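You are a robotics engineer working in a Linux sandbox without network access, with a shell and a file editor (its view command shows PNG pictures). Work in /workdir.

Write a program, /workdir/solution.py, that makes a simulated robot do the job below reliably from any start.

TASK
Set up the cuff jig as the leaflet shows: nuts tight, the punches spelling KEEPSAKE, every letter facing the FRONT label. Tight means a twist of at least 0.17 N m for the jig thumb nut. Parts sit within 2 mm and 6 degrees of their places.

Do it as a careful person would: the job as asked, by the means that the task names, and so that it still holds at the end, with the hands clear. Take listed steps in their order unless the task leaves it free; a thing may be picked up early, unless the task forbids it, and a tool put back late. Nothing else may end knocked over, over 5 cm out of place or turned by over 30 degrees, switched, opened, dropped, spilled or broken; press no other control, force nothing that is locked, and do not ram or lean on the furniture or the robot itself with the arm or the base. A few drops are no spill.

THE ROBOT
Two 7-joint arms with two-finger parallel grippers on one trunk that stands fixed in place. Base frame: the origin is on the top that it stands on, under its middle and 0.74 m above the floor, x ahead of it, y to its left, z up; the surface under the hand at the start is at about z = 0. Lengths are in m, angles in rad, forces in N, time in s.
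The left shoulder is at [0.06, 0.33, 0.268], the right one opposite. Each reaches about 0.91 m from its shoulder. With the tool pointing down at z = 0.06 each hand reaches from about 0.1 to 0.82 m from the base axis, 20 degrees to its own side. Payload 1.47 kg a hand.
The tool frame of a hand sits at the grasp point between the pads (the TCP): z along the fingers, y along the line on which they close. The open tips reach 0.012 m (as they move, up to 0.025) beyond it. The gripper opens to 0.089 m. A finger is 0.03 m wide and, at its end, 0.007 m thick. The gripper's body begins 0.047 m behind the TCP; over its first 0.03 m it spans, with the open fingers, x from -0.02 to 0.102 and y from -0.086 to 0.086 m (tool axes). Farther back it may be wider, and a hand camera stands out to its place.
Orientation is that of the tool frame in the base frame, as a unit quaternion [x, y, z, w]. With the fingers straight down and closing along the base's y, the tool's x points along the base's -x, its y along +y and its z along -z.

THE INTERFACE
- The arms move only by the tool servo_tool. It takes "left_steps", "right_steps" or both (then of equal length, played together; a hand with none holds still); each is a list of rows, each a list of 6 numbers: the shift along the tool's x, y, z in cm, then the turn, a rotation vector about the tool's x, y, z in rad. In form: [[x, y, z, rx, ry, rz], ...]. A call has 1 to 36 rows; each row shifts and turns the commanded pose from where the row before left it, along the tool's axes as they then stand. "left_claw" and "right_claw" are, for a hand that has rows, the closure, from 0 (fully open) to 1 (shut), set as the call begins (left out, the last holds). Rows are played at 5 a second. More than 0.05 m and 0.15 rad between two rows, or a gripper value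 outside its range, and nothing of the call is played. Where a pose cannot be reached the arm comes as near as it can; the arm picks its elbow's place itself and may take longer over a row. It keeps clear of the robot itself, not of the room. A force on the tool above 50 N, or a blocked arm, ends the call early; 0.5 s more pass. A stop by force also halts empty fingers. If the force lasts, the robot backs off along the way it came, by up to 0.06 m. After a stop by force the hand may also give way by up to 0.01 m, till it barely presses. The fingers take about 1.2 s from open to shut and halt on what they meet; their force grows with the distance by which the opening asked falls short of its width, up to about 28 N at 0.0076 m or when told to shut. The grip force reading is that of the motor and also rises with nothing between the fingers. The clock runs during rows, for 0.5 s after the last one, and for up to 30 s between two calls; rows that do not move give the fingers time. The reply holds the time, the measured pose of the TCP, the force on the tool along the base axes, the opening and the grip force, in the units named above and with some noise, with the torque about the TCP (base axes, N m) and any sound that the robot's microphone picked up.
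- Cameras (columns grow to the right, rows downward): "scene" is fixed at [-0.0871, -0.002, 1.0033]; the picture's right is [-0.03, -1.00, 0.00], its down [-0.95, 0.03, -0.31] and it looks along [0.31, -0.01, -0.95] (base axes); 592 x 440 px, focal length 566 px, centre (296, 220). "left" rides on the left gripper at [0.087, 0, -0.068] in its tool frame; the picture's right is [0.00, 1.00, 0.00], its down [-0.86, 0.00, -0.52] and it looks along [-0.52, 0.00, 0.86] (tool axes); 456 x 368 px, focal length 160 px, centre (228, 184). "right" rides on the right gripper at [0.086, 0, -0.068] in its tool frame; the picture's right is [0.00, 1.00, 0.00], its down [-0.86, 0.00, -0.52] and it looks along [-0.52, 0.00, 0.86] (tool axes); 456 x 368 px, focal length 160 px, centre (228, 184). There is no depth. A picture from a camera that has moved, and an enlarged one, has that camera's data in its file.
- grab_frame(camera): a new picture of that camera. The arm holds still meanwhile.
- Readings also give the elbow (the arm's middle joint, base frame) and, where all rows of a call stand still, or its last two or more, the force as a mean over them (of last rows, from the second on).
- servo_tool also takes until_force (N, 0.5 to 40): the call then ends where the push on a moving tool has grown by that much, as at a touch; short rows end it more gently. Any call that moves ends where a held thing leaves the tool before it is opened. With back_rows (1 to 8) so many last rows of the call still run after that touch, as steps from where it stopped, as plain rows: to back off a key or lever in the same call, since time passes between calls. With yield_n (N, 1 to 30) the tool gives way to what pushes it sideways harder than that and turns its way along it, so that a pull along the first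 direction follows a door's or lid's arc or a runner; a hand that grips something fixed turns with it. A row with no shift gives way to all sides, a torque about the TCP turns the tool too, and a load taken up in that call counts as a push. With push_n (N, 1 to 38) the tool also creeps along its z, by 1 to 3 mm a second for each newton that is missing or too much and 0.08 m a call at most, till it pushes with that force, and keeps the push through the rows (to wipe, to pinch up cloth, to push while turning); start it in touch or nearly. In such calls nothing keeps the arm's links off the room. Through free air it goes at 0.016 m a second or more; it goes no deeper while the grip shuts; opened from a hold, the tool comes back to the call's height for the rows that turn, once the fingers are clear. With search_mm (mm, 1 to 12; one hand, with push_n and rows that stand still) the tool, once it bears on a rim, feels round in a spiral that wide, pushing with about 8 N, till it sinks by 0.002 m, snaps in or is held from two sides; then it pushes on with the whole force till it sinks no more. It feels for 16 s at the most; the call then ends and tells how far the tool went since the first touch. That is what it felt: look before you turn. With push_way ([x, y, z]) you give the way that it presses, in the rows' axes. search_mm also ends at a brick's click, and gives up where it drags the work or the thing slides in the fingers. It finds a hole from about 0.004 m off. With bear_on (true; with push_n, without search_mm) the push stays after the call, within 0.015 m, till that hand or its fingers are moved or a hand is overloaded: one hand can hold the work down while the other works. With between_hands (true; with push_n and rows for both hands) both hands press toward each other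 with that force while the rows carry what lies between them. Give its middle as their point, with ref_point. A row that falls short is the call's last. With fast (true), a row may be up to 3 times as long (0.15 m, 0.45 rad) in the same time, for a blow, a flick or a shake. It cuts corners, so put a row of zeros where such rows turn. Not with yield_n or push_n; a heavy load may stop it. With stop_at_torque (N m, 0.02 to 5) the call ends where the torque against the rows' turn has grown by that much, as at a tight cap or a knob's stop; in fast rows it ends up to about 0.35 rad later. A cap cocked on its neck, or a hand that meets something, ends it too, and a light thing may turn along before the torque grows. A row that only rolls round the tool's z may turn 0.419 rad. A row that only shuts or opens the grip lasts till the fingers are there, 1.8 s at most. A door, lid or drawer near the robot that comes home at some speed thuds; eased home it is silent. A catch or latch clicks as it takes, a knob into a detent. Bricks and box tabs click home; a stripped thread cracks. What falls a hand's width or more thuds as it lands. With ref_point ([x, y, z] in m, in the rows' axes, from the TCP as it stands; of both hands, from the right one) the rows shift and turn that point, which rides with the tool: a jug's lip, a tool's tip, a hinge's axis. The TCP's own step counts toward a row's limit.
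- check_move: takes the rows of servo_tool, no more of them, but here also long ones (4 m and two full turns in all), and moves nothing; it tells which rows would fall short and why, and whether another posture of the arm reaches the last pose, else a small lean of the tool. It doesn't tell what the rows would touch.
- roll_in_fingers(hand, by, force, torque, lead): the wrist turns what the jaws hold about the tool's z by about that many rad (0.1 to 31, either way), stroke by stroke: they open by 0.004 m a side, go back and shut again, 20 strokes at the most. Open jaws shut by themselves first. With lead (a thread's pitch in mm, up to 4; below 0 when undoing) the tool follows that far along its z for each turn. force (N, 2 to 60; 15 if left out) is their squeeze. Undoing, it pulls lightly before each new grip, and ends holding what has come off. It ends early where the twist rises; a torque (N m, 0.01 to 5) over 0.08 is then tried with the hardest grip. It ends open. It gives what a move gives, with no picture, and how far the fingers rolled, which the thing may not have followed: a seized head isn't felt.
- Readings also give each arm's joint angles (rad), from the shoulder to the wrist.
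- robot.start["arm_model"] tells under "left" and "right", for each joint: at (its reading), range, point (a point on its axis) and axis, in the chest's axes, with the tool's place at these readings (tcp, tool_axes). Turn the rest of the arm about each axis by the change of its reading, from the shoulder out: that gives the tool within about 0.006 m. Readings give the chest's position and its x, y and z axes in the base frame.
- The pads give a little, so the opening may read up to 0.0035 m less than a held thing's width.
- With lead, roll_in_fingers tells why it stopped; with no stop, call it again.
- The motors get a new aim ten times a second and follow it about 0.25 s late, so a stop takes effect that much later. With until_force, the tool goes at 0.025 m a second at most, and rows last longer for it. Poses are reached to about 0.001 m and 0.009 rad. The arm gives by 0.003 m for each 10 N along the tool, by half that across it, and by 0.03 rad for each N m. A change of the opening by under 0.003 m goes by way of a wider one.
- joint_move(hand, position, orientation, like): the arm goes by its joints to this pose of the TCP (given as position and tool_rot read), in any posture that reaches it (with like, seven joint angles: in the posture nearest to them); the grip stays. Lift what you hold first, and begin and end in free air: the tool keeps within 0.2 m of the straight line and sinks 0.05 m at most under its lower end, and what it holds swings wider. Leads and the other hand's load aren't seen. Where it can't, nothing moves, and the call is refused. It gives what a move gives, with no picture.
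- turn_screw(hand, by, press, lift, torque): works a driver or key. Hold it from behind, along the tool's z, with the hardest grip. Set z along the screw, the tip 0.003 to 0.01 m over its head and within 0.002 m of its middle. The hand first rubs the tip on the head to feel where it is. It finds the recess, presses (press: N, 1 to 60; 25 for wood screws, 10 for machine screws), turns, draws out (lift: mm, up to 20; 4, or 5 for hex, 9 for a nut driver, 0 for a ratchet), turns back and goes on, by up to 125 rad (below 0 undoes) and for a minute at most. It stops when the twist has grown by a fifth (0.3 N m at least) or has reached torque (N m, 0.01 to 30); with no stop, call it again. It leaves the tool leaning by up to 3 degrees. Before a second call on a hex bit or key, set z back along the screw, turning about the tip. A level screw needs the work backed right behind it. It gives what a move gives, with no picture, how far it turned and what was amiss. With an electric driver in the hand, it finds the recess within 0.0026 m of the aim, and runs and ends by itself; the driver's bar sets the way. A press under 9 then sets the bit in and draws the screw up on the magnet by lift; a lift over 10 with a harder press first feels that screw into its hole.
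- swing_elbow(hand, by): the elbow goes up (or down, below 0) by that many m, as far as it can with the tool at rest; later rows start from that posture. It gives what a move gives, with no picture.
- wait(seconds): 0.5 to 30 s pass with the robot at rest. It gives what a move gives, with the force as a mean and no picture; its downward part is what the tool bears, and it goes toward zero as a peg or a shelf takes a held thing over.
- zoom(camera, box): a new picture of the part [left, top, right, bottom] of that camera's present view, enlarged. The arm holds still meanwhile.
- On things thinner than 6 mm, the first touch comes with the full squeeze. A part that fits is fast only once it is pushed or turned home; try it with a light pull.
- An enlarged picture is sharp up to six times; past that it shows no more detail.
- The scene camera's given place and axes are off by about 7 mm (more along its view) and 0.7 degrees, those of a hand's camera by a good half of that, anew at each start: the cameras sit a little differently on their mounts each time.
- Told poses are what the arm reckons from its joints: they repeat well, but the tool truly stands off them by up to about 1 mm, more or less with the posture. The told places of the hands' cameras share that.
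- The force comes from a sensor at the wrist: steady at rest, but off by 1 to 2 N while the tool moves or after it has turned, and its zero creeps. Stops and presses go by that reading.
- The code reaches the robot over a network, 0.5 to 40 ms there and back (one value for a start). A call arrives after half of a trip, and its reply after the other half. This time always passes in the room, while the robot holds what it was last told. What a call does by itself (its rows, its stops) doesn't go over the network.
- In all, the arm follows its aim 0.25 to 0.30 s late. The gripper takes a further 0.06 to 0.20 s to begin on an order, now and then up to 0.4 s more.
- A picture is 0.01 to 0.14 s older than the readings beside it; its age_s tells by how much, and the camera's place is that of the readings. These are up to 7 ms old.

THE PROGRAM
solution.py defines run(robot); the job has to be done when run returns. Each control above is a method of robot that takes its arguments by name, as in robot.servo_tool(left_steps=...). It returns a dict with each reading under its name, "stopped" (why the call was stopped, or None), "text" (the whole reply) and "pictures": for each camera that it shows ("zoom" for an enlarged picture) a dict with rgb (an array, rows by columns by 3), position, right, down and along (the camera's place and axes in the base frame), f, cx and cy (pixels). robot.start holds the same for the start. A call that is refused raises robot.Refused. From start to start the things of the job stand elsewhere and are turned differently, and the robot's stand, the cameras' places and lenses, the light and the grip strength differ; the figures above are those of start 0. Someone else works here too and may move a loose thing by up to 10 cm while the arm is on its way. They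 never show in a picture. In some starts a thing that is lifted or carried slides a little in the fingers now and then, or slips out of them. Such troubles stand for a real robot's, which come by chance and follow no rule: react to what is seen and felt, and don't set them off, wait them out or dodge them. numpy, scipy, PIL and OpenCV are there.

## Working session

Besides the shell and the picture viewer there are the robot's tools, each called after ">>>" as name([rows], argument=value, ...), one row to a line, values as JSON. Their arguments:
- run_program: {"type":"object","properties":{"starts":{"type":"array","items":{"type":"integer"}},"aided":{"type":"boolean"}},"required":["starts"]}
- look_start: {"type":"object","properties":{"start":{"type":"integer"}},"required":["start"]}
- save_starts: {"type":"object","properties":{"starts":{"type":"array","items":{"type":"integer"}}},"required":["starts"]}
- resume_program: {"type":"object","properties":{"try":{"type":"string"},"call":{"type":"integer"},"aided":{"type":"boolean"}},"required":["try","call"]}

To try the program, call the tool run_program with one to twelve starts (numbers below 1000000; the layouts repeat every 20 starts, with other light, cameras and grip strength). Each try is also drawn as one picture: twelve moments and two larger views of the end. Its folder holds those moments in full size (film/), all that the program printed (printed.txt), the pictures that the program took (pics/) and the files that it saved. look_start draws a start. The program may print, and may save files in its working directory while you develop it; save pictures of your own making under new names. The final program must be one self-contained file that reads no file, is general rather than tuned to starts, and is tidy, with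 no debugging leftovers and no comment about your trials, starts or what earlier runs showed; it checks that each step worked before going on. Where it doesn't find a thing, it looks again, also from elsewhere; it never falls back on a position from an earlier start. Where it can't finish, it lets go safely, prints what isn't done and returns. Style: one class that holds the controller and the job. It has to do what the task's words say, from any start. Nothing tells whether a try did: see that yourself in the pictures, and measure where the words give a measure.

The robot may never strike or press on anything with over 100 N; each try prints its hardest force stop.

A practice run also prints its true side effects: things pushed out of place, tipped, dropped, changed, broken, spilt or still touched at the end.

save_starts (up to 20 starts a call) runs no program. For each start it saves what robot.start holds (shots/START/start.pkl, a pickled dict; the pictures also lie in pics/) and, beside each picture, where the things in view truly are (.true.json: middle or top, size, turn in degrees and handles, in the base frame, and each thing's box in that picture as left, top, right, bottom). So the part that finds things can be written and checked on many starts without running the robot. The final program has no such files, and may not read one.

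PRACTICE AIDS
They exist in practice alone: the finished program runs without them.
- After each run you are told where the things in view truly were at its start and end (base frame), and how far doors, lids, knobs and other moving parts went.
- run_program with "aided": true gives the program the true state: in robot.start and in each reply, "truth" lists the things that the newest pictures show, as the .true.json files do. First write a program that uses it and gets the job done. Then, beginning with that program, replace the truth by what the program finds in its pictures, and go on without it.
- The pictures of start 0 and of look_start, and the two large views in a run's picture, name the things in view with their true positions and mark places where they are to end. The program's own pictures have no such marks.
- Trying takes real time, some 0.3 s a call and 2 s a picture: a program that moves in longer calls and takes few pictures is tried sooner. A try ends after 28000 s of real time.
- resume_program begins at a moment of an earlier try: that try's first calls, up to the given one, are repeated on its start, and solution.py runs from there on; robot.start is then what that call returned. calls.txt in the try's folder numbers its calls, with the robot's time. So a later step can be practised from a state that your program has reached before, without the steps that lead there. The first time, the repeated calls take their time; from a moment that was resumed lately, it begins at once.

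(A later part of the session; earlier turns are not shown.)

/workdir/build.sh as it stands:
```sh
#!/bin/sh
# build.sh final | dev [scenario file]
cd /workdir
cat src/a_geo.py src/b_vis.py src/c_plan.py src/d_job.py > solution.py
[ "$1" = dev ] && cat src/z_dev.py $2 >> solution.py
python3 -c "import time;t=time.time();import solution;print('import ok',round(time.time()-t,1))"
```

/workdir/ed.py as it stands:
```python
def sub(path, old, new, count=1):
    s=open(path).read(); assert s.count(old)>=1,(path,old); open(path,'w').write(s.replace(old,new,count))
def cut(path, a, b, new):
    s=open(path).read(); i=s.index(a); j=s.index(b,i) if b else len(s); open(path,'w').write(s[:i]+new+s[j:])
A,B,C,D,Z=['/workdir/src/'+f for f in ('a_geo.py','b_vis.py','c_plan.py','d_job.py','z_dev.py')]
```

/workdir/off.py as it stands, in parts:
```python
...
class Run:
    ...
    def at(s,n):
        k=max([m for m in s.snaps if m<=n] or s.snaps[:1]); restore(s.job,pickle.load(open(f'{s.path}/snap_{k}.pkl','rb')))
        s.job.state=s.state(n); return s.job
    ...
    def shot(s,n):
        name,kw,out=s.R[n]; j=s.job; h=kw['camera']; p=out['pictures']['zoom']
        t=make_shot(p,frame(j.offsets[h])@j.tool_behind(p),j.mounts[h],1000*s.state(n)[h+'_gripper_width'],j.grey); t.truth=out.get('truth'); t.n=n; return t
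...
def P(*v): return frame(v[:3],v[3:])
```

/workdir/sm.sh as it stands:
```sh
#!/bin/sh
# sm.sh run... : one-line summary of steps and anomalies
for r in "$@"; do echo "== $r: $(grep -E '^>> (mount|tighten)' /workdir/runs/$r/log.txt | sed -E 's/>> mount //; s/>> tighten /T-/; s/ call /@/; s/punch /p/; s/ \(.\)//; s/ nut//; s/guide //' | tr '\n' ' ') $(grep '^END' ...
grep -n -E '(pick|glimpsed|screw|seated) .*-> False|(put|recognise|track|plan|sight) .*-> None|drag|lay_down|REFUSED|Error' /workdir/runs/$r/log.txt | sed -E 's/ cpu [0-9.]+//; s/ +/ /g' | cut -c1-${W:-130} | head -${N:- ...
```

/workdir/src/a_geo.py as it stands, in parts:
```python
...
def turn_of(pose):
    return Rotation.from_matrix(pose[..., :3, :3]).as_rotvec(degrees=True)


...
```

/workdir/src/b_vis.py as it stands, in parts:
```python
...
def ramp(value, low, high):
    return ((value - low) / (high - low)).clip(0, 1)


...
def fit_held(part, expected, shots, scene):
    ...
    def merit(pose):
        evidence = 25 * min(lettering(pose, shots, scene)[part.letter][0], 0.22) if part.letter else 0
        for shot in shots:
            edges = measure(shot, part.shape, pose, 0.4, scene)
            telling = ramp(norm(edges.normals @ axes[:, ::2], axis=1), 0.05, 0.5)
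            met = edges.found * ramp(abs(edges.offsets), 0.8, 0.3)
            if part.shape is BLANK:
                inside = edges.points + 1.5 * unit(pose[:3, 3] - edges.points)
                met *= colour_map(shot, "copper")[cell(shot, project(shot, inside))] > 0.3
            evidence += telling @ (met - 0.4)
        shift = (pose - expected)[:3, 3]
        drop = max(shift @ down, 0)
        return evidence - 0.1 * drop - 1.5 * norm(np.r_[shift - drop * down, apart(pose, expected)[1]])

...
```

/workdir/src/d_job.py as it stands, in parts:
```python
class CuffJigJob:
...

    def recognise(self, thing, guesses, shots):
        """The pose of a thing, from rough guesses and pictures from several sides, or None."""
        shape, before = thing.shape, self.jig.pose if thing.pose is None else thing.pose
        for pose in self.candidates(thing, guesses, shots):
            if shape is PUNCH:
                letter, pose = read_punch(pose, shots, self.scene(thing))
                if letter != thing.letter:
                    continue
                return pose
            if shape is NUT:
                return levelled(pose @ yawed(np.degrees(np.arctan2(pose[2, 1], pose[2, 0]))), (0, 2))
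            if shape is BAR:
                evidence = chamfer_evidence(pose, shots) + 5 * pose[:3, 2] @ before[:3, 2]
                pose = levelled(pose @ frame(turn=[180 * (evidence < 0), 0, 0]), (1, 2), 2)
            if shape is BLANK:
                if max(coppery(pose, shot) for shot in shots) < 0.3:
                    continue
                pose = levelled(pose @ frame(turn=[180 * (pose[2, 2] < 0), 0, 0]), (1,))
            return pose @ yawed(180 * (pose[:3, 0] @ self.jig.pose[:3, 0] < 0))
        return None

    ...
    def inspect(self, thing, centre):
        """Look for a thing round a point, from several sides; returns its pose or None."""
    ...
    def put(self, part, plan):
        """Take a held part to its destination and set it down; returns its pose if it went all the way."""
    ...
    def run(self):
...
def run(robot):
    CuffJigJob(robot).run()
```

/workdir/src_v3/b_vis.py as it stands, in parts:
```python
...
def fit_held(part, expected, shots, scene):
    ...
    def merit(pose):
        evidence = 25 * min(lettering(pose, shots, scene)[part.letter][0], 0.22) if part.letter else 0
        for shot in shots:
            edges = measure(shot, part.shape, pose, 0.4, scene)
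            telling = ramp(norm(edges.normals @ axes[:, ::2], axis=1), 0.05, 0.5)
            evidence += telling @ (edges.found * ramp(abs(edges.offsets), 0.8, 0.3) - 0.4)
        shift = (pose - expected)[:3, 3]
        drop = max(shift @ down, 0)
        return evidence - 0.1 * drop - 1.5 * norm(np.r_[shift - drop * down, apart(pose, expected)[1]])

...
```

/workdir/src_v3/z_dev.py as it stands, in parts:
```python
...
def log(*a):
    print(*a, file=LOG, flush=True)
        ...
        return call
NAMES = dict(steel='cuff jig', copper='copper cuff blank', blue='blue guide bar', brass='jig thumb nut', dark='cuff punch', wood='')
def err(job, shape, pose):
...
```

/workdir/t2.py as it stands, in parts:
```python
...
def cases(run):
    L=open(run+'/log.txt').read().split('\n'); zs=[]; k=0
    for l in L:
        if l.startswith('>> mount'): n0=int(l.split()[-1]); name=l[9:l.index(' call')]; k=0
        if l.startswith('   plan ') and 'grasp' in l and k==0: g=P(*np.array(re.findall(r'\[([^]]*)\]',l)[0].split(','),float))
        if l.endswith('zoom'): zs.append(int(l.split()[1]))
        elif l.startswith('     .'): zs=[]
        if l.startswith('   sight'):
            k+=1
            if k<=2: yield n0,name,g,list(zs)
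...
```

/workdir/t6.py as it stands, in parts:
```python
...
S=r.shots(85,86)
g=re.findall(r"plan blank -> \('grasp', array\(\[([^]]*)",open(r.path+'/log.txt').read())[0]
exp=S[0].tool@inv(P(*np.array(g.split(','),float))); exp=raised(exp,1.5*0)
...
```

```bash
cd /workdir && python3 - <<'E'
from ed import *
cut(B,'''            met = edges.found * ramp''','''        shift = (pose - expected)''','''            evidence += telling @ (edges.found * ramp(abs(edges.offsets), 0.8, 0.3) - 0.4)
''')
E
cat > t7.py <<'E'
# replay first inspect of each logged locate of a punch with the current code
exec(open('off.py').read())
from multiprocessing import Pool
def one(run):
    r=Run(run); out=[]; L=open(run+'/log.txt').read().split('\n'); put=None
    for i,l in enumerate(L):
        if l.startswith('>> mount'): put=None
        if l.startswith('   put punch') and 'None' not in l: put=P(*np.array(re.findall(r'\[([^]]*)\]',l)[0].split(),float))
        if l.startswith('>> locate punch') and put is not None and len(out)<8:
            n=int(l.split()[-1]); name=l[10:l.index(' call')]; j=r.at(n); part=[p for p in j.parts if p.name==name][0]
            if put[2,3]<60: continue
            zs=[]
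            for m in L[i+1:]:
                if m.endswith('zoom'): zs.append(int(m.split()[1]))
                if 'recognise' in m: break
            S=[r.shot(k) for k in zs]; part.pose=put; put=None
            j.orbit=lambda *a:S; j.details=lambda *a:[]
            pose=j.inspect(part,part.pose[:3,3])
            c=[np.array(t['centre'])*1000 for t in S[0].truth if t['name']=='cuff punch']; c=min(c,key=lambda c:norm(c-part.pose[:3,3]))
            out.append((run[5:],name,n,c,None if pose is None else np.r_[pose[:3,3]-c,turn_of(pose)].round(1)))
    return out
with Pool(2) as p:
    for o in sum(p.map(one,sorted(sum([glob.glob('runs/'+a) for a in sys.argv[1:]],[]))),[]): print(*o)
E
python3 t7.py '022_*' '019_*' '016_*'
```

```text
016_start24 punch 2 (E) 334 [199. -85.  72.] [  0.2  -0.4   0.4  -0.1  -0.2 -89.6]
016_start24 punch 3 (E) 360 [200. -99.  72.] [ -0.7  -0.5   0.6  -0.1   0.  -90.4]
016_start26 punch 2 (E) 323 [200. -85.  72.] [  0.6   0.2   0.    0.2   0.1 -90.2]
016_start26 punch 3 (E) 349 [200. -99.  72.] [  0.4   0.7  -0.1   0.3   0.2 -89. ]
016_start27 punch 2 (E) 353 [199. -85.  72.] [  0.4   0.5  -0.1   0.2   0.  -89.1]
016_start27 punch 3 (E) 377 [200. -99.  72.] [ -0.5  -0.   -0.1  -0.    0.  -90.8]
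016_start29 punch 2 (E) 305 [199. -85.  72.] [  0.    0.   -0.    0.1   0.1 -89.3]
016_start38 punch 3 (E) 459 [ 201. -100.   72.] [  0.    1.2   0.    0.4  -0.  -89.2]
016_start38 punch 7 (K) 534 [ 200. -155.   72.] [  0.6   0.1  -0.3   0.2   0.  -90.2]
016_start38 punch 8 (E) 635 [ 200. -169.   72.] [  0.7   0.   -0.1   0.3  -0.3 -90.2]
019_start30 punch 3 (E) 457 [201. -99.  72.] [ -0.3   0.5   0.5   0.3   0.2 -89.5]
019_start35 punch 3 (E) 369 [200. -99.  72.] [  0.4  -0.   -0.5  -0.2   0.  -91.2]
019_start37 punch 7 (K) 398 [ 200. -155.   72.] [ -0.    0.4   0.1   0.    0.1 -89.8]
019_start39 punch 2 (E) 311 [200. -85.  72.] [  0.3   0.6  -0.3   0.2  -0.6 -91.9]
019_start39 punch 3 (E) 334 [200. -98.  72.] [  0.6  -0.1  -0.1   0.3  -0.3 -89.8]
019_start39 punch 7 (K) 412 [ 200. -154.   72.] [ -0.2  -0.    0.1  -0.3  -0.4 -91.8]
019_start45 punch 2 (E) 313 [200. -35.  72.] [  0.2  -0.6  -0.3   0.1  -0.2 -90.5]
019_start45 punch 3 (E) 336 [200. -49.  72.] [  0.8   0.    0.3   0.5   0.1 -89.1]
019_start48 punch 7 (K) 379 [ 249. -155.   72.] [ -0.8   0.    0.   -0.    0.1 -91.3]
019_start51 punch 2 (E) 295 [300. -35.  72.] [  0.7   0.2  -0.    0.3  -0.3 -91.1]
019_start51 punch 3 (E) 322 [300. -49.  72.] [  0.5  -0.2  -0.    0.3  -0.  -91. ]
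019_start51 punch 4 (P) 345 [300. -63.  72.] [  0.7   0.1  -0.    0.3  -0.4 -90.1]
022_start40 punch 2 (E) 307 [200. -85.  72.] [ -0.   -0.3  -0.1   0.2  -0.2 -89.6]
022_start40 punch 3 (E) 331 [199. -99.  72.] [  0.3   0.1  -0.5   0.5   0.6 -89.9]
022_start41 punch 3 (E) 339 [200. -49.  72.] [  0.5  -0.8  -0.6   0.1  -0.2 -90.3]
022_start43 punch 3 (E) 419 [200. -98.  72.] [  0.3   0.4  -1.1   0.1   0.2 -89.6]
022_start46 punch 2 (E) 313 [200. -85.  72.] [  0.2   0.7   0.4   0.   -0.3 -88.8]
022_start46 punch 3 (E) 338 [200. -98.  72.] [  0.2   0.1   0.5  -0.4  -0.1 -86. ]
022_start46 punch 3 (E) 363 [199. -87.  72.] [  0.  -46.4  -4.9  69.5  68.1 -68.2]
022_start46 punch 4 (P) 497 [ 199. -115.   72.] [ -0.    0.6  -0.2   0.7   0.5 -87.9]
022_start47 punch 3 (E) 338 [200. -99.  72.] [ -0.4  -0.5   0.2  -0.4  -0.7 -91.6]
022_start47 punch 7 (K) 1439 [ 199. -168.   72.] None
022_start50 punch 2 (E) 326 [200. -85.  72.] [  0.7   0.   -0.2   0.3  -0.2 -90.4]
```

```bash
cd /workdir && ./build.sh dev
```

```text
import ok 1.0
```

>>> run_program(starts=[46,47,52,53,54,55,56,57,58,59], aided=true)

```text
start 46: the program ran to its end; ended at 1199 s after 493 calls; force stops 0; side effects: none; picture: runs/023_start46/film.png
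truly, at the start (base frame, m): copper cuff blank middle [0.335, -0.12, 0.021], turned -90.0 degrees; blue guide bar middle [0.394, -0.346, 0.026], turned 101.0 degrees; cuff punch middle [0.26, 0.113, 0.047], turned -90.0 degrees; cuff punch middle [0.2, 0.147, 0.047], turned -90.0 degrees; cuff punch middle [0.26, 0.045, 0.047], turned -90.0 degrees; cuff punch middle [0.2, 0.079, 0.047], turned -90.0 degrees; cuff punch middle [0.26, 0.147, 0.047], turned -90.0 degrees; cuff punch middle [0.2, 0.113, 0.047], turned -90.0 degrees; cuff punch middle [0.2, 0.045, 0.047], turned -90.0 degrees; cuff punch middle [0.26, 0.079, 0.047], turned -90.0 degrees; jig thumb nut middle [0.235, -0.29, 0.015], turned -90.0 degrees; jig thumb nut middle [0.235, -0.355, 0.015], turned -90.0 degrees; cuff jig leaflet middle [0.542, -0.12, 0.133], turned -90.0 degrees; grey work board middle [0.275, -0.12, 0.015], turned -90.0 degrees; cuff jig middle [0.2, -0.12, 0.042], turned -90.0 degrees
truly, at the end (base frame, m): copper cuff blank middle [0.2, -0.12, 0.036], turned 90.0 degrees; blue guide bar middle [0.199, -0.12, 0.052], turned 90.0 degrees; cuff punch middle [0.199, -0.155, 0.072], turned -90.0 degrees; cuff punch middle [0.199, -0.169, 0.072], turned -91.0 degrees; cuff punch middle [0.2, -0.085, 0.072], turned -90.0 degrees; cuff punch middle [0.2, -0.113, 0.072], turned -91.0 degrees; cuff punch middle [0.199, -0.127, 0.072], turned -90.0 degrees; cuff punch middle [0.2, -0.141, 0.072], turned -90.0 degrees; cuff punch middle [0.2, -0.072, 0.072], turned -90.0 degrees; cuff punch middle [0.2, -0.099, 0.072], turned -90.0 degrees; jig thumb nut middle [0.199, -0.212, 0.069], turned -61.0 degrees; jig thumb nut middle [0.2, -0.028, 0.069], turned 12.0 degrees; cuff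 jig middle [0.2, -0.12, 0.042], turned -90.0 degrees; grey work board middle [0.275, -0.12, 0.015], turned -90.0 degrees; cuff jig leaflet middle [0.542, -0.12, 0.133], turned -90.0 degrees

start 47: the program ran to its end; ended at 2196 s after 1041 calls; force stops 0; side effects: none; picture: runs/023_start47/film.png
truly, at the start (base frame, m): copper cuff blank middle [0.335, -0.12, 0.021], turned -90.0 degrees; blue guide bar middle [0.38, -0.408, 0.018], turned -2.0 degrees; cuff punch middle [0.26, 0.113, 0.047], turned -90.0 degrees; cuff punch middle [0.2, 0.147, 0.047], turned -90.0 degrees; cuff punch middle [0.26, 0.045, 0.047], turned -90.0 degrees; cuff punch middle [0.2, 0.079, 0.047], turned -90.0 degrees; cuff punch middle [0.26, 0.147, 0.047], turned -90.0 degrees; cuff punch middle [0.2, 0.113, 0.047], turned -90.0 degrees; cuff punch middle [0.2, 0.045, 0.047], turned -90.0 degrees; cuff punch middle [0.26, 0.079, 0.047], turned -90.0 degrees; jig thumb nut middle [0.245, -0.257, 0.015], turned -178.0 degrees; jig thumb nut middle [0.235, -0.355, 0.015], turned -90.0 degrees; cuff jig leaflet middle [0.544, -0.13, 0.133], turned -92.0 degrees; grey work board middle [0.275, -0.12, 0.015], turned -90.0 degrees; cuff jig middle [0.2, -0.12, 0.042], turned -90.0 degrees
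truly, at the end (base frame, m): copper cuff blank middle [0.201, -0.12, 0.036], turned -90.0 degrees; blue guide bar middle [0.201, -0.119, 0.052], turned -90.0 degrees; cuff punch middle [0.201, -0.154, 0.072], turned -90.0 degrees; cuff punch middle [0.201, -0.168, 0.072], turned -90.0 degrees; cuff punch middle [0.201, -0.084, 0.072], turned -90.0 degrees; cuff punch middle [0.201, -0.112, 0.072], turned -90.0 degrees; cuff punch middle [0.201, -0.126, 0.072], turned -90.0 degrees; cuff punch middle [0.201, -0.14, 0.072], turned -90.0 degrees; cuff punch middle [0.202, -0.07, 0.072], turned -90.0 degrees; cuff punch middle [0.201, -0.098, 0.072], turned -90.0 degrees; jig thumb nut middle [0.201, -0.028, 0.069], turned 16.0 degrees; jig thumb nut middle [0.2, -0.212, 0.069], turned -38.0 degrees; cuff jig middle [0.201, -0.12, 0.042], turned -90.0 degrees; grey work board middle [0.275, -0.12, 0.015], turned -90.0 degrees; cuff jig leaflet middle [0.544, -0.13, 0.133], turned -92.0 degrees
solution.py:1640: RuntimeWarning: invalid value encountered in arccos
  return 'ERR %s tilt %s/%.1f' % (pose[:3, 3] - np.array(t['centre']) * 1000 + UP * 33.5 * (shape is JIG), t['tilt'], np.degrees(np.arccos(min(1, pose[2, 2]))))

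start 52: the program ran to its end; ended at 1129 s after 477 calls; force stops 0; side effects: none; picture: runs/023_start52/film.png
truly, at the start (base frame, m): copper cuff blank middle [0.435, -0.02, 0.021], turned -90.0 degrees; blue guide bar middle [0.49, -0.2, 0.026], turned -90.0 degrees; cuff punch middle [0.36, 0.213, 0.047], turned -90.0 degrees; cuff punch middle [0.3, 0.247, 0.047], turned -90.0 degrees; cuff punch middle [0.36, 0.145, 0.047], turned -90.0 degrees; cuff punch middle [0.3, 0.179, 0.047], turned -90.0 degrees; cuff punch middle [0.36, 0.247, 0.047], turned -90.0 degrees; cuff punch middle [0.3, 0.213, 0.047], turned -90.0 degrees; cuff punch middle [0.3, 0.145, 0.047], turned -90.0 degrees; cuff punch middle [0.36, 0.179, 0.047], turned -90.0 degrees; jig thumb nut middle [0.349, -0.205, 0.015], turned -50.0 degrees; jig thumb nut middle [0.349, -0.269, 0.015], turned -13.0 degrees; cuff jig leaflet middle [0.642, -0.02, 0.133], turned -90.0 degrees; grey work board middle [0.375, -0.02, 0.015], turned -90.0 degrees; cuff jig middle [0.3, -0.02, 0.042], turned -90.0 degrees
truly, at the end (base frame, m): copper cuff blank middle [0.3, -0.019, 0.036], turned -90.0 degrees; blue guide bar middle [0.3, -0.02, 0.052], turned -90.0 degrees; cuff punch middle [0.301, -0.055, 0.072], turned -90.0 degrees; cuff punch middle [0.301, -0.069, 0.072], turned -90.0 degrees; cuff punch middle [0.3, 0.015, 0.072], turned -90.0 degrees; cuff punch middle [0.301, -0.013, 0.072], turned -90.0 degrees; cuff punch middle [0.301, -0.027, 0.072], turned -90.0 degrees; cuff punch middle [0.3, -0.041, 0.072], turned -90.0 degrees; cuff punch middle [0.301, 0.029, 0.072], turned -90.0 degrees; cuff punch middle [0.301, 0.001, 0.072], turned -90.0 degrees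; jig thumb nut middle [0.3, -0.112, 0.069], turned -12.0 degrees; jig thumb nut middle [0.3, 0.072, 0.069], turned -18.0 degrees; cuff jig middle [0.3, -0.02, 0.042], turned -90.0 degrees; grey work board middle [0.375, -0.02, 0.015], turned -90.0 degrees; cuff jig leaflet middle [0.642, -0.02, 0.133], turned -90.0 degrees

start 53: the program ran to its end; ended at 1214 s after 517 calls; force stops 0; side effects: none; picture: runs/023_start53/film.png
truly, at the start (base frame, m): copper cuff blank middle [0.385, -0.12, 0.021], turned -90.0 degrees; blue guide bar middle [0.325, -0.103, 0.018], turned 84.0 degrees; cuff punch middle [0.31, 0.113, 0.047], turned -90.0 degrees; cuff punch middle [0.25, 0.147, 0.047], turned -90.0 degrees; cuff punch middle [0.31, 0.045, 0.047], turned -90.0 degrees; cuff punch middle [0.25, 0.079, 0.047], turned -90.0 degrees; cuff punch middle [0.31, 0.147, 0.047], turned -90.0 degrees; cuff punch middle [0.25, 0.113, 0.047], turned -90.0 degrees; cuff punch middle [0.25, 0.045, 0.047], turned -90.0 degrees; cuff punch middle [0.31, 0.079, 0.047], turned -90.0 degrees; jig thumb nut middle [0.285, -0.29, 0.015], turned -90.0 degrees; jig thumb nut middle [0.285, -0.355, 0.015], turned -90.0 degrees; cuff jig leaflet middle [0.592, -0.138, 0.133], turned -90.0 degrees; grey work board middle [0.325, -0.12, 0.015], turned -90.0 degrees; cuff jig middle [0.25, -0.12, 0.042], turned -90.0 degrees
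truly, at the end (base frame, m): copper cuff blank middle [0.25, -0.12, 0.036], turned -90.0 degrees; blue guide bar middle [0.25, -0.12, 0.052], turned 90.0 degrees; cuff punch middle [0.25, -0.155, 0.072], turned -90.0 degrees; cuff punch middle [0.25, -0.169, 0.072], turned -90.0 degrees; cuff punch middle [0.25, -0.085, 0.072], turned -91.0 degrees; cuff punch middle [0.25, -0.113, 0.072], turned -90.0 degrees; cuff punch middle [0.25, -0.127, 0.072], turned -90.0 degrees; cuff punch middle [0.25, -0.141, 0.072], turned -90.0 degrees; cuff punch middle [0.25, -0.071, 0.072], turned -90.0 degrees; cuff punch middle [0.25, -0.099, 0.072], turned -91.0 degrees; jig thumb nut middle [0.25, -0.212, 0.069], turned 148.0 degrees; jig thumb nut middle [0.25, -0.028, 0.069], turned 11.0 degrees; cuff jig middle [0.25, -0.12, 0.042], turned -90.0 degrees; grey work board middle [0.325, -0.12, 0.015], turned -90.0 degrees; cuff jig leaflet middle [0.592, -0.138, 0.133], turned -90.0 degrees

start 54: the program ran to its end; ended at 1585 s after 714 calls; force stops 0; side effects: none; picture: runs/023_start54/film.png
truly, at the start (base frame, m): copper cuff blank middle [0.335, -0.12, 0.021], turned -90.0 degrees; blue guide bar middle [0.387, -0.369, 0.026], turned 179.0 degrees; cuff punch middle [0.26, 0.113, 0.047], turned -90.0 degrees; cuff punch middle [0.2, 0.147, 0.047], turned -90.0 degrees; cuff punch middle [0.26, 0.045, 0.047], turned -90.0 degrees; cuff punch middle [0.2, 0.079, 0.047], turned -90.0 degrees; cuff punch middle [0.26, 0.147, 0.047], turned -90.0 degrees; cuff punch middle [0.2, 0.113, 0.047], turned -90.0 degrees; cuff punch middle [0.2, 0.045, 0.047], turned -90.0 degrees; cuff punch middle [0.26, 0.079, 0.047], turned -90.0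 degrees; jig thumb nut middle [0.235, -0.29, 0.015], turned -90.0 degrees; jig thumb nut middle [0.235, -0.355, 0.015], turned -90.0 degrees; cuff jig leaflet middle [0.542, -0.12, 0.133], turned -90.0 degrees; grey work board middle [0.275, -0.12, 0.015], turned -90.0 degrees; cuff jig middle [0.2, -0.12, 0.042], turned -90.0 degrees
truly, at the end (base frame, m): copper cuff blank middle [0.201, -0.12, 0.036], turned -90.0 degrees; blue guide bar middle [0.201, -0.121, 0.052], turned 90.0 degrees; cuff punch middle [0.2, -0.155, 0.072], turned -90.0 degrees; cuff punch middle [0.201, -0.17, 0.072], turned -90.0 degrees; cuff punch middle [0.201, -0.085, 0.072], turned -90.0 degrees; cuff punch middle [0.2, -0.114, 0.072], turned -90.0 degrees; cuff punch middle [0.201, -0.128, 0.072], turned -91.0 degrees; cuff punch middle [0.201, -0.142, 0.072], turned -90.0 degrees; cuff punch middle [0.201, -0.072, 0.072], turned -91.0 degrees; cuff punch middle [0.2, -0.1, 0.072], turned -90.0 degrees; jig thumb nut middle [0.201, -0.028, 0.069], turned 22.0 degrees; jig thumb nut middle [0.2, -0.212, 0.069], turned -95.0 degrees; cuff jig middle [0.2, -0.12, 0.042], turned -90.0 degrees; grey work board middle [0.275, -0.12, 0.015], turned -90.0 degrees; cuff jig leaflet middle [0.542, -0.12, 0.133], turned -90.0 degrees

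start 55: the program ran to its end; ended at 1349 s after 558 calls; force stops 0; side effects: none; picture: runs/023_start55/film.png
truly, at the start (base frame, m): copper cuff blank middle [0.335, -0.12, 0.021], turned -90.0 degrees; blue guide bar middle [0.408, -0.188, 0.024], turned 96.0 degrees; cuff punch middle [0.26, 0.113, 0.047], turned -90.0 degrees; cuff punch middle [0.2, 0.147, 0.047], turned -90.0 degrees; cuff punch middle [0.26, 0.045, 0.047], turned -90.0 degrees; cuff punch middle [0.2, 0.079, 0.047], turned -90.0 degrees; cuff punch middle [0.26, 0.147, 0.047], turned -90.0 degrees; cuff punch middle [0.2, 0.113, 0.047], turned -90.0 degrees; cuff punch middle [0.2, 0.045, 0.047], turned -90.0 degrees; cuff punch middle [0.26, 0.079, 0.047], turned -90.0 degrees; jig thumb nut middle [0.235, -0.29, 0.015], turned -90.0 degrees; jig thumb nut middle [0.235, -0.355, 0.015], turned -90.0 degrees; cuff jig leaflet middle [0.548, -0.139, 0.133], turned -89.0 degrees; grey work board middle [0.275, -0.12, 0.015], turned -90.0 degrees; cuff jig middle [0.2, -0.12, 0.042], turned -90.0 degrees
truly, at the end (base frame, m): copper cuff blank middle [0.2, -0.119, 0.036], turned -90.0 degrees; blue guide bar middle [0.201, -0.12, 0.052], turned 89.0 degrees; cuff punch middle [0.2, -0.154, 0.072], turned -91.0 degrees; cuff punch middle [0.2, -0.169, 0.072], turned -90.0 degrees; cuff punch middle [0.201, -0.085, 0.072], turned -90.0 degrees; cuff punch middle [0.2, -0.112, 0.072], turned -91.0 degrees; cuff punch middle [0.2, -0.127, 0.072], turned -90.0 degrees; cuff punch middle [0.2, -0.141, 0.072], turned -90.0 degrees; cuff punch middle [0.201, -0.07, 0.072], turned -90.0 degrees; cuff punch middle [0.201, -0.098, 0.072], turned -91.0 degrees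; jig thumb nut middle [0.2, -0.212, 0.069], turned -66.0 degrees; jig thumb nut middle [0.201, -0.028, 0.069], turned -9.0 degrees; cuff jig middle [0.2, -0.12, 0.042], turned -90.0 degrees; grey work board middle [0.275, -0.12, 0.015], turned -90.0 degrees; cuff jig leaflet middle [0.548, -0.139, 0.133], turned -89.0 degrees

start 56: the program ran to its end; ended at 1199 s after 497 calls; force stops 0; side effects: none; picture: runs/023_start56/film.png
truly, at the start (base frame, m): copper cuff blank middle [0.335, -0.12, 0.021], turned -90.0 degrees; blue guide bar middle [0.399, -0.369, 0.026], turned 178.0 degrees; cuff punch middle [0.26, 0.113, 0.047], turned -90.0 degrees; cuff punch middle [0.2, 0.147, 0.047], turned -90.0 degrees; cuff punch middle [0.26, 0.045, 0.047], turned -90.0 degrees; cuff punch middle [0.2, 0.079, 0.047], turned -90.0 degrees; cuff punch middle [0.26, 0.147, 0.047], turned -90.0 degrees; cuff punch middle [0.2, 0.113, 0.047], turned -90.0 degrees; cuff punch middle [0.2, 0.045, 0.047], turned -90.0 degrees; cuff punch middle [0.26, 0.079, 0.047], turned -90.0 degrees; jig thumb nut middle [0.244, -0.266, 0.015], turned 39.0 degrees; jig thumb nut middle [0.235, -0.355, 0.015], turned -90.0 degrees; cuff jig leaflet middle [0.541, -0.102, 0.133], turned -89.0 degrees; grey work board middle [0.275, -0.12, 0.015], turned -90.0 degrees; cuff jig middle [0.2, -0.12, 0.042], turned -90.0 degrees
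truly, at the end (base frame, m): copper cuff blank middle [0.2, -0.119, 0.036], turned -90.0 degrees; blue guide bar middle [0.2, -0.12, 0.052], turned 90.0 degrees; cuff punch middle [0.2, -0.155, 0.072], turned -90.0 degrees; cuff punch middle [0.2, -0.169, 0.072], turned -90.0 degrees; cuff punch middle [0.2, -0.085, 0.072], turned -90.0 degrees; cuff punch middle [0.2, -0.113, 0.072], turned -90.0 degrees; cuff punch middle [0.2, -0.127, 0.072], turned -90.0 degrees; cuff punch middle [0.2, -0.141, 0.072], turned -89.0 degrees; cuff punch middle [0.2, -0.07, 0.072], turned -90.0 degrees; cuff punch middle [0.2, -0.099, 0.072], turned -89.0 degrees; jig thumb nut middle [0.2, -0.028, 0.069], turned 123.0 degrees; jig thumb nut middle [0.2, -0.212, 0.069], turned -51.0 degrees; cuff jig middle [0.2, -0.12, 0.042], turned -90.0 degrees; grey work board middle [0.275, -0.12, 0.015], turned -90.0 degrees; cuff jig leaflet middle [0.541, -0.102, 0.133], turned -89.0 degrees

start 57: the program ran to its end; ended at 1191 s after 484 calls; force stops 0; side effects: none; picture: runs/023_start57/film.png
truly, at the start (base frame, m): copper cuff blank middle [0.335, -0.12, 0.021], turned -90.0 degrees; blue guide bar middle [0.337, -0.428, 0.017], turned 12.0 degrees; cuff punch middle [0.26, 0.113, 0.047], turned -90.0 degrees; cuff punch middle [0.2, 0.147, 0.047], turned -90.0 degrees; cuff punch middle [0.26, 0.045, 0.047], turned -90.0 degrees; cuff punch middle [0.2, 0.079, 0.047], turned -90.0 degrees; cuff punch middle [0.26, 0.147, 0.047], turned -90.0 degrees; cuff punch middle [0.2, 0.113, 0.047], turned -90.0 degrees; cuff punch middle [0.2, 0.045, 0.047], turned -90.0 degrees; cuff punch middle [0.26, 0.079, 0.047], turned -90.0 degrees; jig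 thumb nut middle [0.235, -0.29, 0.015], turned -90.0 degrees; jig thumb nut middle [0.235, -0.355, 0.015], turned -90.0 degrees; cuff jig leaflet middle [0.543, -0.096, 0.133], turned -88.0 degrees; grey work board middle [0.275, -0.12, 0.015], turned -90.0 degrees; cuff jig middle [0.2, -0.12, 0.042], turned -90.0 degrees
truly, at the end (base frame, m): blue guide bar middle [0.199, -0.121, 0.052], turned 90.0 degrees; cuff punch middle [0.199, -0.156, 0.072], turned -89.0 degrees; cuff punch middle [0.199, -0.17, 0.072], turned -90.0 degrees; cuff punch middle [0.199, -0.086, 0.072], turned -90.0 degrees; cuff punch middle [0.199, -0.114, 0.072], turned -90.0 degrees; cuff punch middle [0.199, -0.128, 0.072], turned -89.0 degrees; cuff punch middle [0.199, -0.142, 0.072], turned -90.0 degrees; cuff punch middle [0.199, -0.072, 0.072], turned -90.0 degrees; cuff punch middle [0.199, -0.1, 0.072], turned -90.0 degrees; jig thumb nut middle [0.2, -0.212, 0.069], turned -84.0 degrees; jig thumb nut middle [0.199, -0.028, 0.069], turned 97.0 degrees; cuff jig middle [0.2, -0.12, 0.042], turned -90.0 degrees; grey work board middle [0.275, -0.12, 0.015], turned -90.0 degrees; cuff jig leaflet middle [0.543, -0.096, 0.133], turned -88.0 degrees

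start 58: the program ran to its end; ended at 1265 s after 546 calls; force stops 0; side effects: none; picture: runs/023_start58/film.png
truly, at the start (base frame, m): copper cuff blank middle [0.335, -0.12, 0.021], turned -90.0 degrees; blue guide bar middle [0.4, -0.388, 0.018], turned 173.0 degrees; cuff punch middle [0.26, 0.113, 0.047], turned -90.0 degrees; cuff punch middle [0.2, 0.147, 0.047], turned -90.0 degrees; cuff punch middle [0.26, 0.045, 0.047], turned -90.0 degrees; cuff punch middle [0.2, 0.079, 0.047], turned -90.0 degrees; cuff punch middle [0.26, 0.147, 0.047], turned -90.0 degrees; cuff punch middle [0.2, 0.113, 0.047], turned -90.0 degrees; cuff punch middle [0.2, 0.045, 0.047], turned -90.0 degrees; cuff punch middle [0.26, 0.079, 0.047], turned -90.0 degrees; jig thumb nut middle [0.247, -0.28, 0.015], turned -91.0 degrees; jig thumb nut middle [0.235, -0.355, 0.015], turned -90.0 degrees; cuff jig leaflet middle [0.542, -0.107, 0.133], turned -91.0 degrees; grey work board middle [0.275, -0.12, 0.015], turned -90.0 degrees; cuff jig middle [0.2, -0.12, 0.042], turned -90.0 degrees
truly, at the end (base frame, m): copper cuff blank middle [0.2, -0.12, 0.036], turned 90.0 degrees; blue guide bar middle [0.2, -0.119, 0.052], turned 90.0 degrees; cuff punch middle [0.2, -0.154, 0.072], turned -90.0 degrees; cuff punch middle [0.2, -0.169, 0.072], turned -89.0 degrees; cuff punch middle [0.2, -0.084, 0.072], turned -91.0 degrees; cuff punch middle [0.2, -0.112, 0.072], turned -90.0 degrees; cuff punch middle [0.2, -0.126, 0.072], turned -90.0 degrees; cuff punch middle [0.2, -0.14, 0.072], turned -90.0 degrees; cuff punch middle [0.2, -0.071, 0.072], turned -89.0 degrees; cuff punch middle [0.2, -0.099, 0.072], turned -90.0 degrees; jig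 thumb nut middle [0.199, -0.212, 0.069], turned -118.0 degrees; jig thumb nut middle [0.2, -0.028, 0.069], turned 96.0 degrees; cuff jig middle [0.2, -0.12, 0.042], turned -90.0 degrees; grey work board middle [0.275, -0.12, 0.015], turned -90.0 degrees; cuff jig leaflet middle [0.542, -0.107, 0.133], turned -91.0 degrees

start 59: the program ran to its end; ended at 1271 s after 518 calls; force stops 0; side effects: none; picture: runs/023_start59/film.png
truly, at the start (base frame, m): copper cuff blank middle [0.335, -0.12, 0.021], turned -90.0 degrees; blue guide bar middle [0.342, -0.304, 0.023], turned 47.0 degrees; cuff punch middle [0.26, 0.113, 0.047], turned -90.0 degrees; cuff punch middle [0.2, 0.147, 0.047], turned -90.0 degrees; cuff punch middle [0.26, 0.045, 0.047], turned -90.0 degrees; cuff punch middle [0.2, 0.079, 0.047], turned -90.0 degrees; cuff punch middle [0.26, 0.147, 0.047], turned -90.0 degrees; cuff punch middle [0.2, 0.113, 0.047], turned -90.0 degrees; cuff punch middle [0.2, 0.045, 0.047], turned -90.0 degrees; cuff punch middle [0.26, 0.079, 0.047], turned -90.0 degrees; jig thumb nut middle [0.235, -0.29, 0.015], turned -90.0 degrees; jig thumb nut middle [0.235, -0.355, 0.015], turned -90.0 degrees; cuff jig leaflet middle [0.543, -0.11, 0.133], turned -90.0 degrees; grey work board middle [0.275, -0.12, 0.015], turned -90.0 degrees; cuff jig middle [0.2, -0.12, 0.042], turned -90.0 degrees
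truly, at the end (base frame, m): copper cuff blank middle [0.2, -0.12, 0.036], turned -90.0 degrees; blue guide bar middle [0.2, -0.12, 0.052], turned -90.0 degrees; cuff punch middle [0.2, -0.155, 0.072], turned -90.0 degrees; cuff punch middle [0.2, -0.169, 0.072], turned -91.0 degrees; cuff punch middle [0.2, -0.085, 0.072], turned -91.0 degrees; cuff punch middle [0.2, -0.113, 0.072], turned -90.0 degrees; cuff punch middle [0.201, -0.127, 0.072], turned -89.0 degrees; cuff punch middle [0.201, -0.141, 0.072], turned -90.0 degrees; cuff punch middle [0.2, -0.071, 0.072], turned -90.0 degrees; cuff punch middle [0.201, -0.1, 0.072], turned -90.0 degrees; jig thumb nut middle [0.2, -0.028, 0.069], turned -166.0 degrees; jig thumb nut middle [0.2, -0.212, 0.069], turned -51.0 degrees; cuff jig middle [0.2, -0.12, 0.042], turned -90.0 degrees; grey work board middle [0.275, -0.12, 0.015], turned -90.0 degrees; cuff jig leaflet middle [0.543, -0.11, 0.133], turned -90.0 degrees
```

```bash
cd /workdir && ls; ls runs | tail -15; ./sm.sh 023_start47 023_start54
```

```text
base.py
build.sh
cal.pkl
dv.py
e1.py
ed.py
geo.py
kin.py
lg.sh
m2.py
m3.py
m_jig.py
mkres.py
mont.py
off.py
par.pkl
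pics
pk.py
rp.py
runs
shots
sm.sh
solution.py
src
src_v1
src_v2
src_v3
start0
t1.py
t2.py
t3.py
t4.py
t5.py
t6.py
t7.py
t_bar.py
t_cal.py
t_det.py
t_fing.py
t_let.py
t_pun.py
t_shape.py
v
022_start46
022_start47
022_start49
022_start50
022_start52
023_start46
023_start47
023_start52
023_start53
023_start54
023_start55
023_start56
023_start57
023_start58
023_start59
== 023_start47: blank@74 bar@131 left@200 right@235 right@287 right@318 right@359 right@392 right@422 right@453 right@486 right@519 right@552 right@652 T-left@686 T-right@724 p1@765 p2@791 p3@823 p4@853 p5@870 p6@889 p7@907 p7@956 p7@987 p8@1006  END 2195.8 [] [np.True_, np.True_]
75: recognise right nut -> None 
349: put right nut -> None 
368: recognise right nut -> None 
404: seated right nut -> False [ 158.9 29.2 -60.4 118.3 -135.6 -0. ]
452: seated right nut -> False [-225.3 147.8 -60.5 97.5 -151.3 0. ]
468: put right nut -> None 
511: seated right nut -> False [-242. 148. -60.1 124.1 -130.4 -0. ]
561: seated right nut -> False [-291. 146.4 -60.5 88.6 -156.7 0. ]
608: seated right nut -> False [-282.9 147. -60.4 -95.5 152.5 0. ]
656: seated right nut -> False [-218.5 155.3 -60.4 145.9 -105.4 0. ]
706: seated right nut -> False [-282.7 146.8 -60.4 49.2 173.1 0. ]
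756: seated right nut -> False [-241.7 147.7 -60.5 159.1 -84.1 0. ]
== 023_start54: blank@73 bar@158 left@199 left@229 right@261 T-left@294 T-right@332 p1@373 p2@399 p2@450 p3@486 p3@533 p4@567 p5@585 p5@625 p6@642 p7@660 p8@678  END 1585.0 [] [np.True_, np.True_]
289: track left nut -> None [0.0] 
290: pick left nut -> False 
308: recognise left nut -> None 
322: seated left nut -> False [271.6 134.7 -59.8 0. 0. 77.8]
595: put punch 2 (E) -> None 
598: seated punch 2 (E) -> False [-65.1 35.5 -43.4 0.8 -0.4 -0.7]
615: recognise punch 2 (E) -> None [None, None, None, None, None, None, None, None, None, None, None, 0.97, 0.97, 0.96] 
650: seated punch 2 (E) -> False [-134.5 59.3 -24.5 0. -9.2 0.6]
733: put punch 3 (E) -> None 
736: seated punch 3 (E) -> False [-127.3 49.5 -43.3 1. -0.4 0.8]
786: seated punch 3 (E) -> False [-182.2 58.6 -24.4 0. -8.2 0.3]
902: put punch 5 (S) -> None 
```

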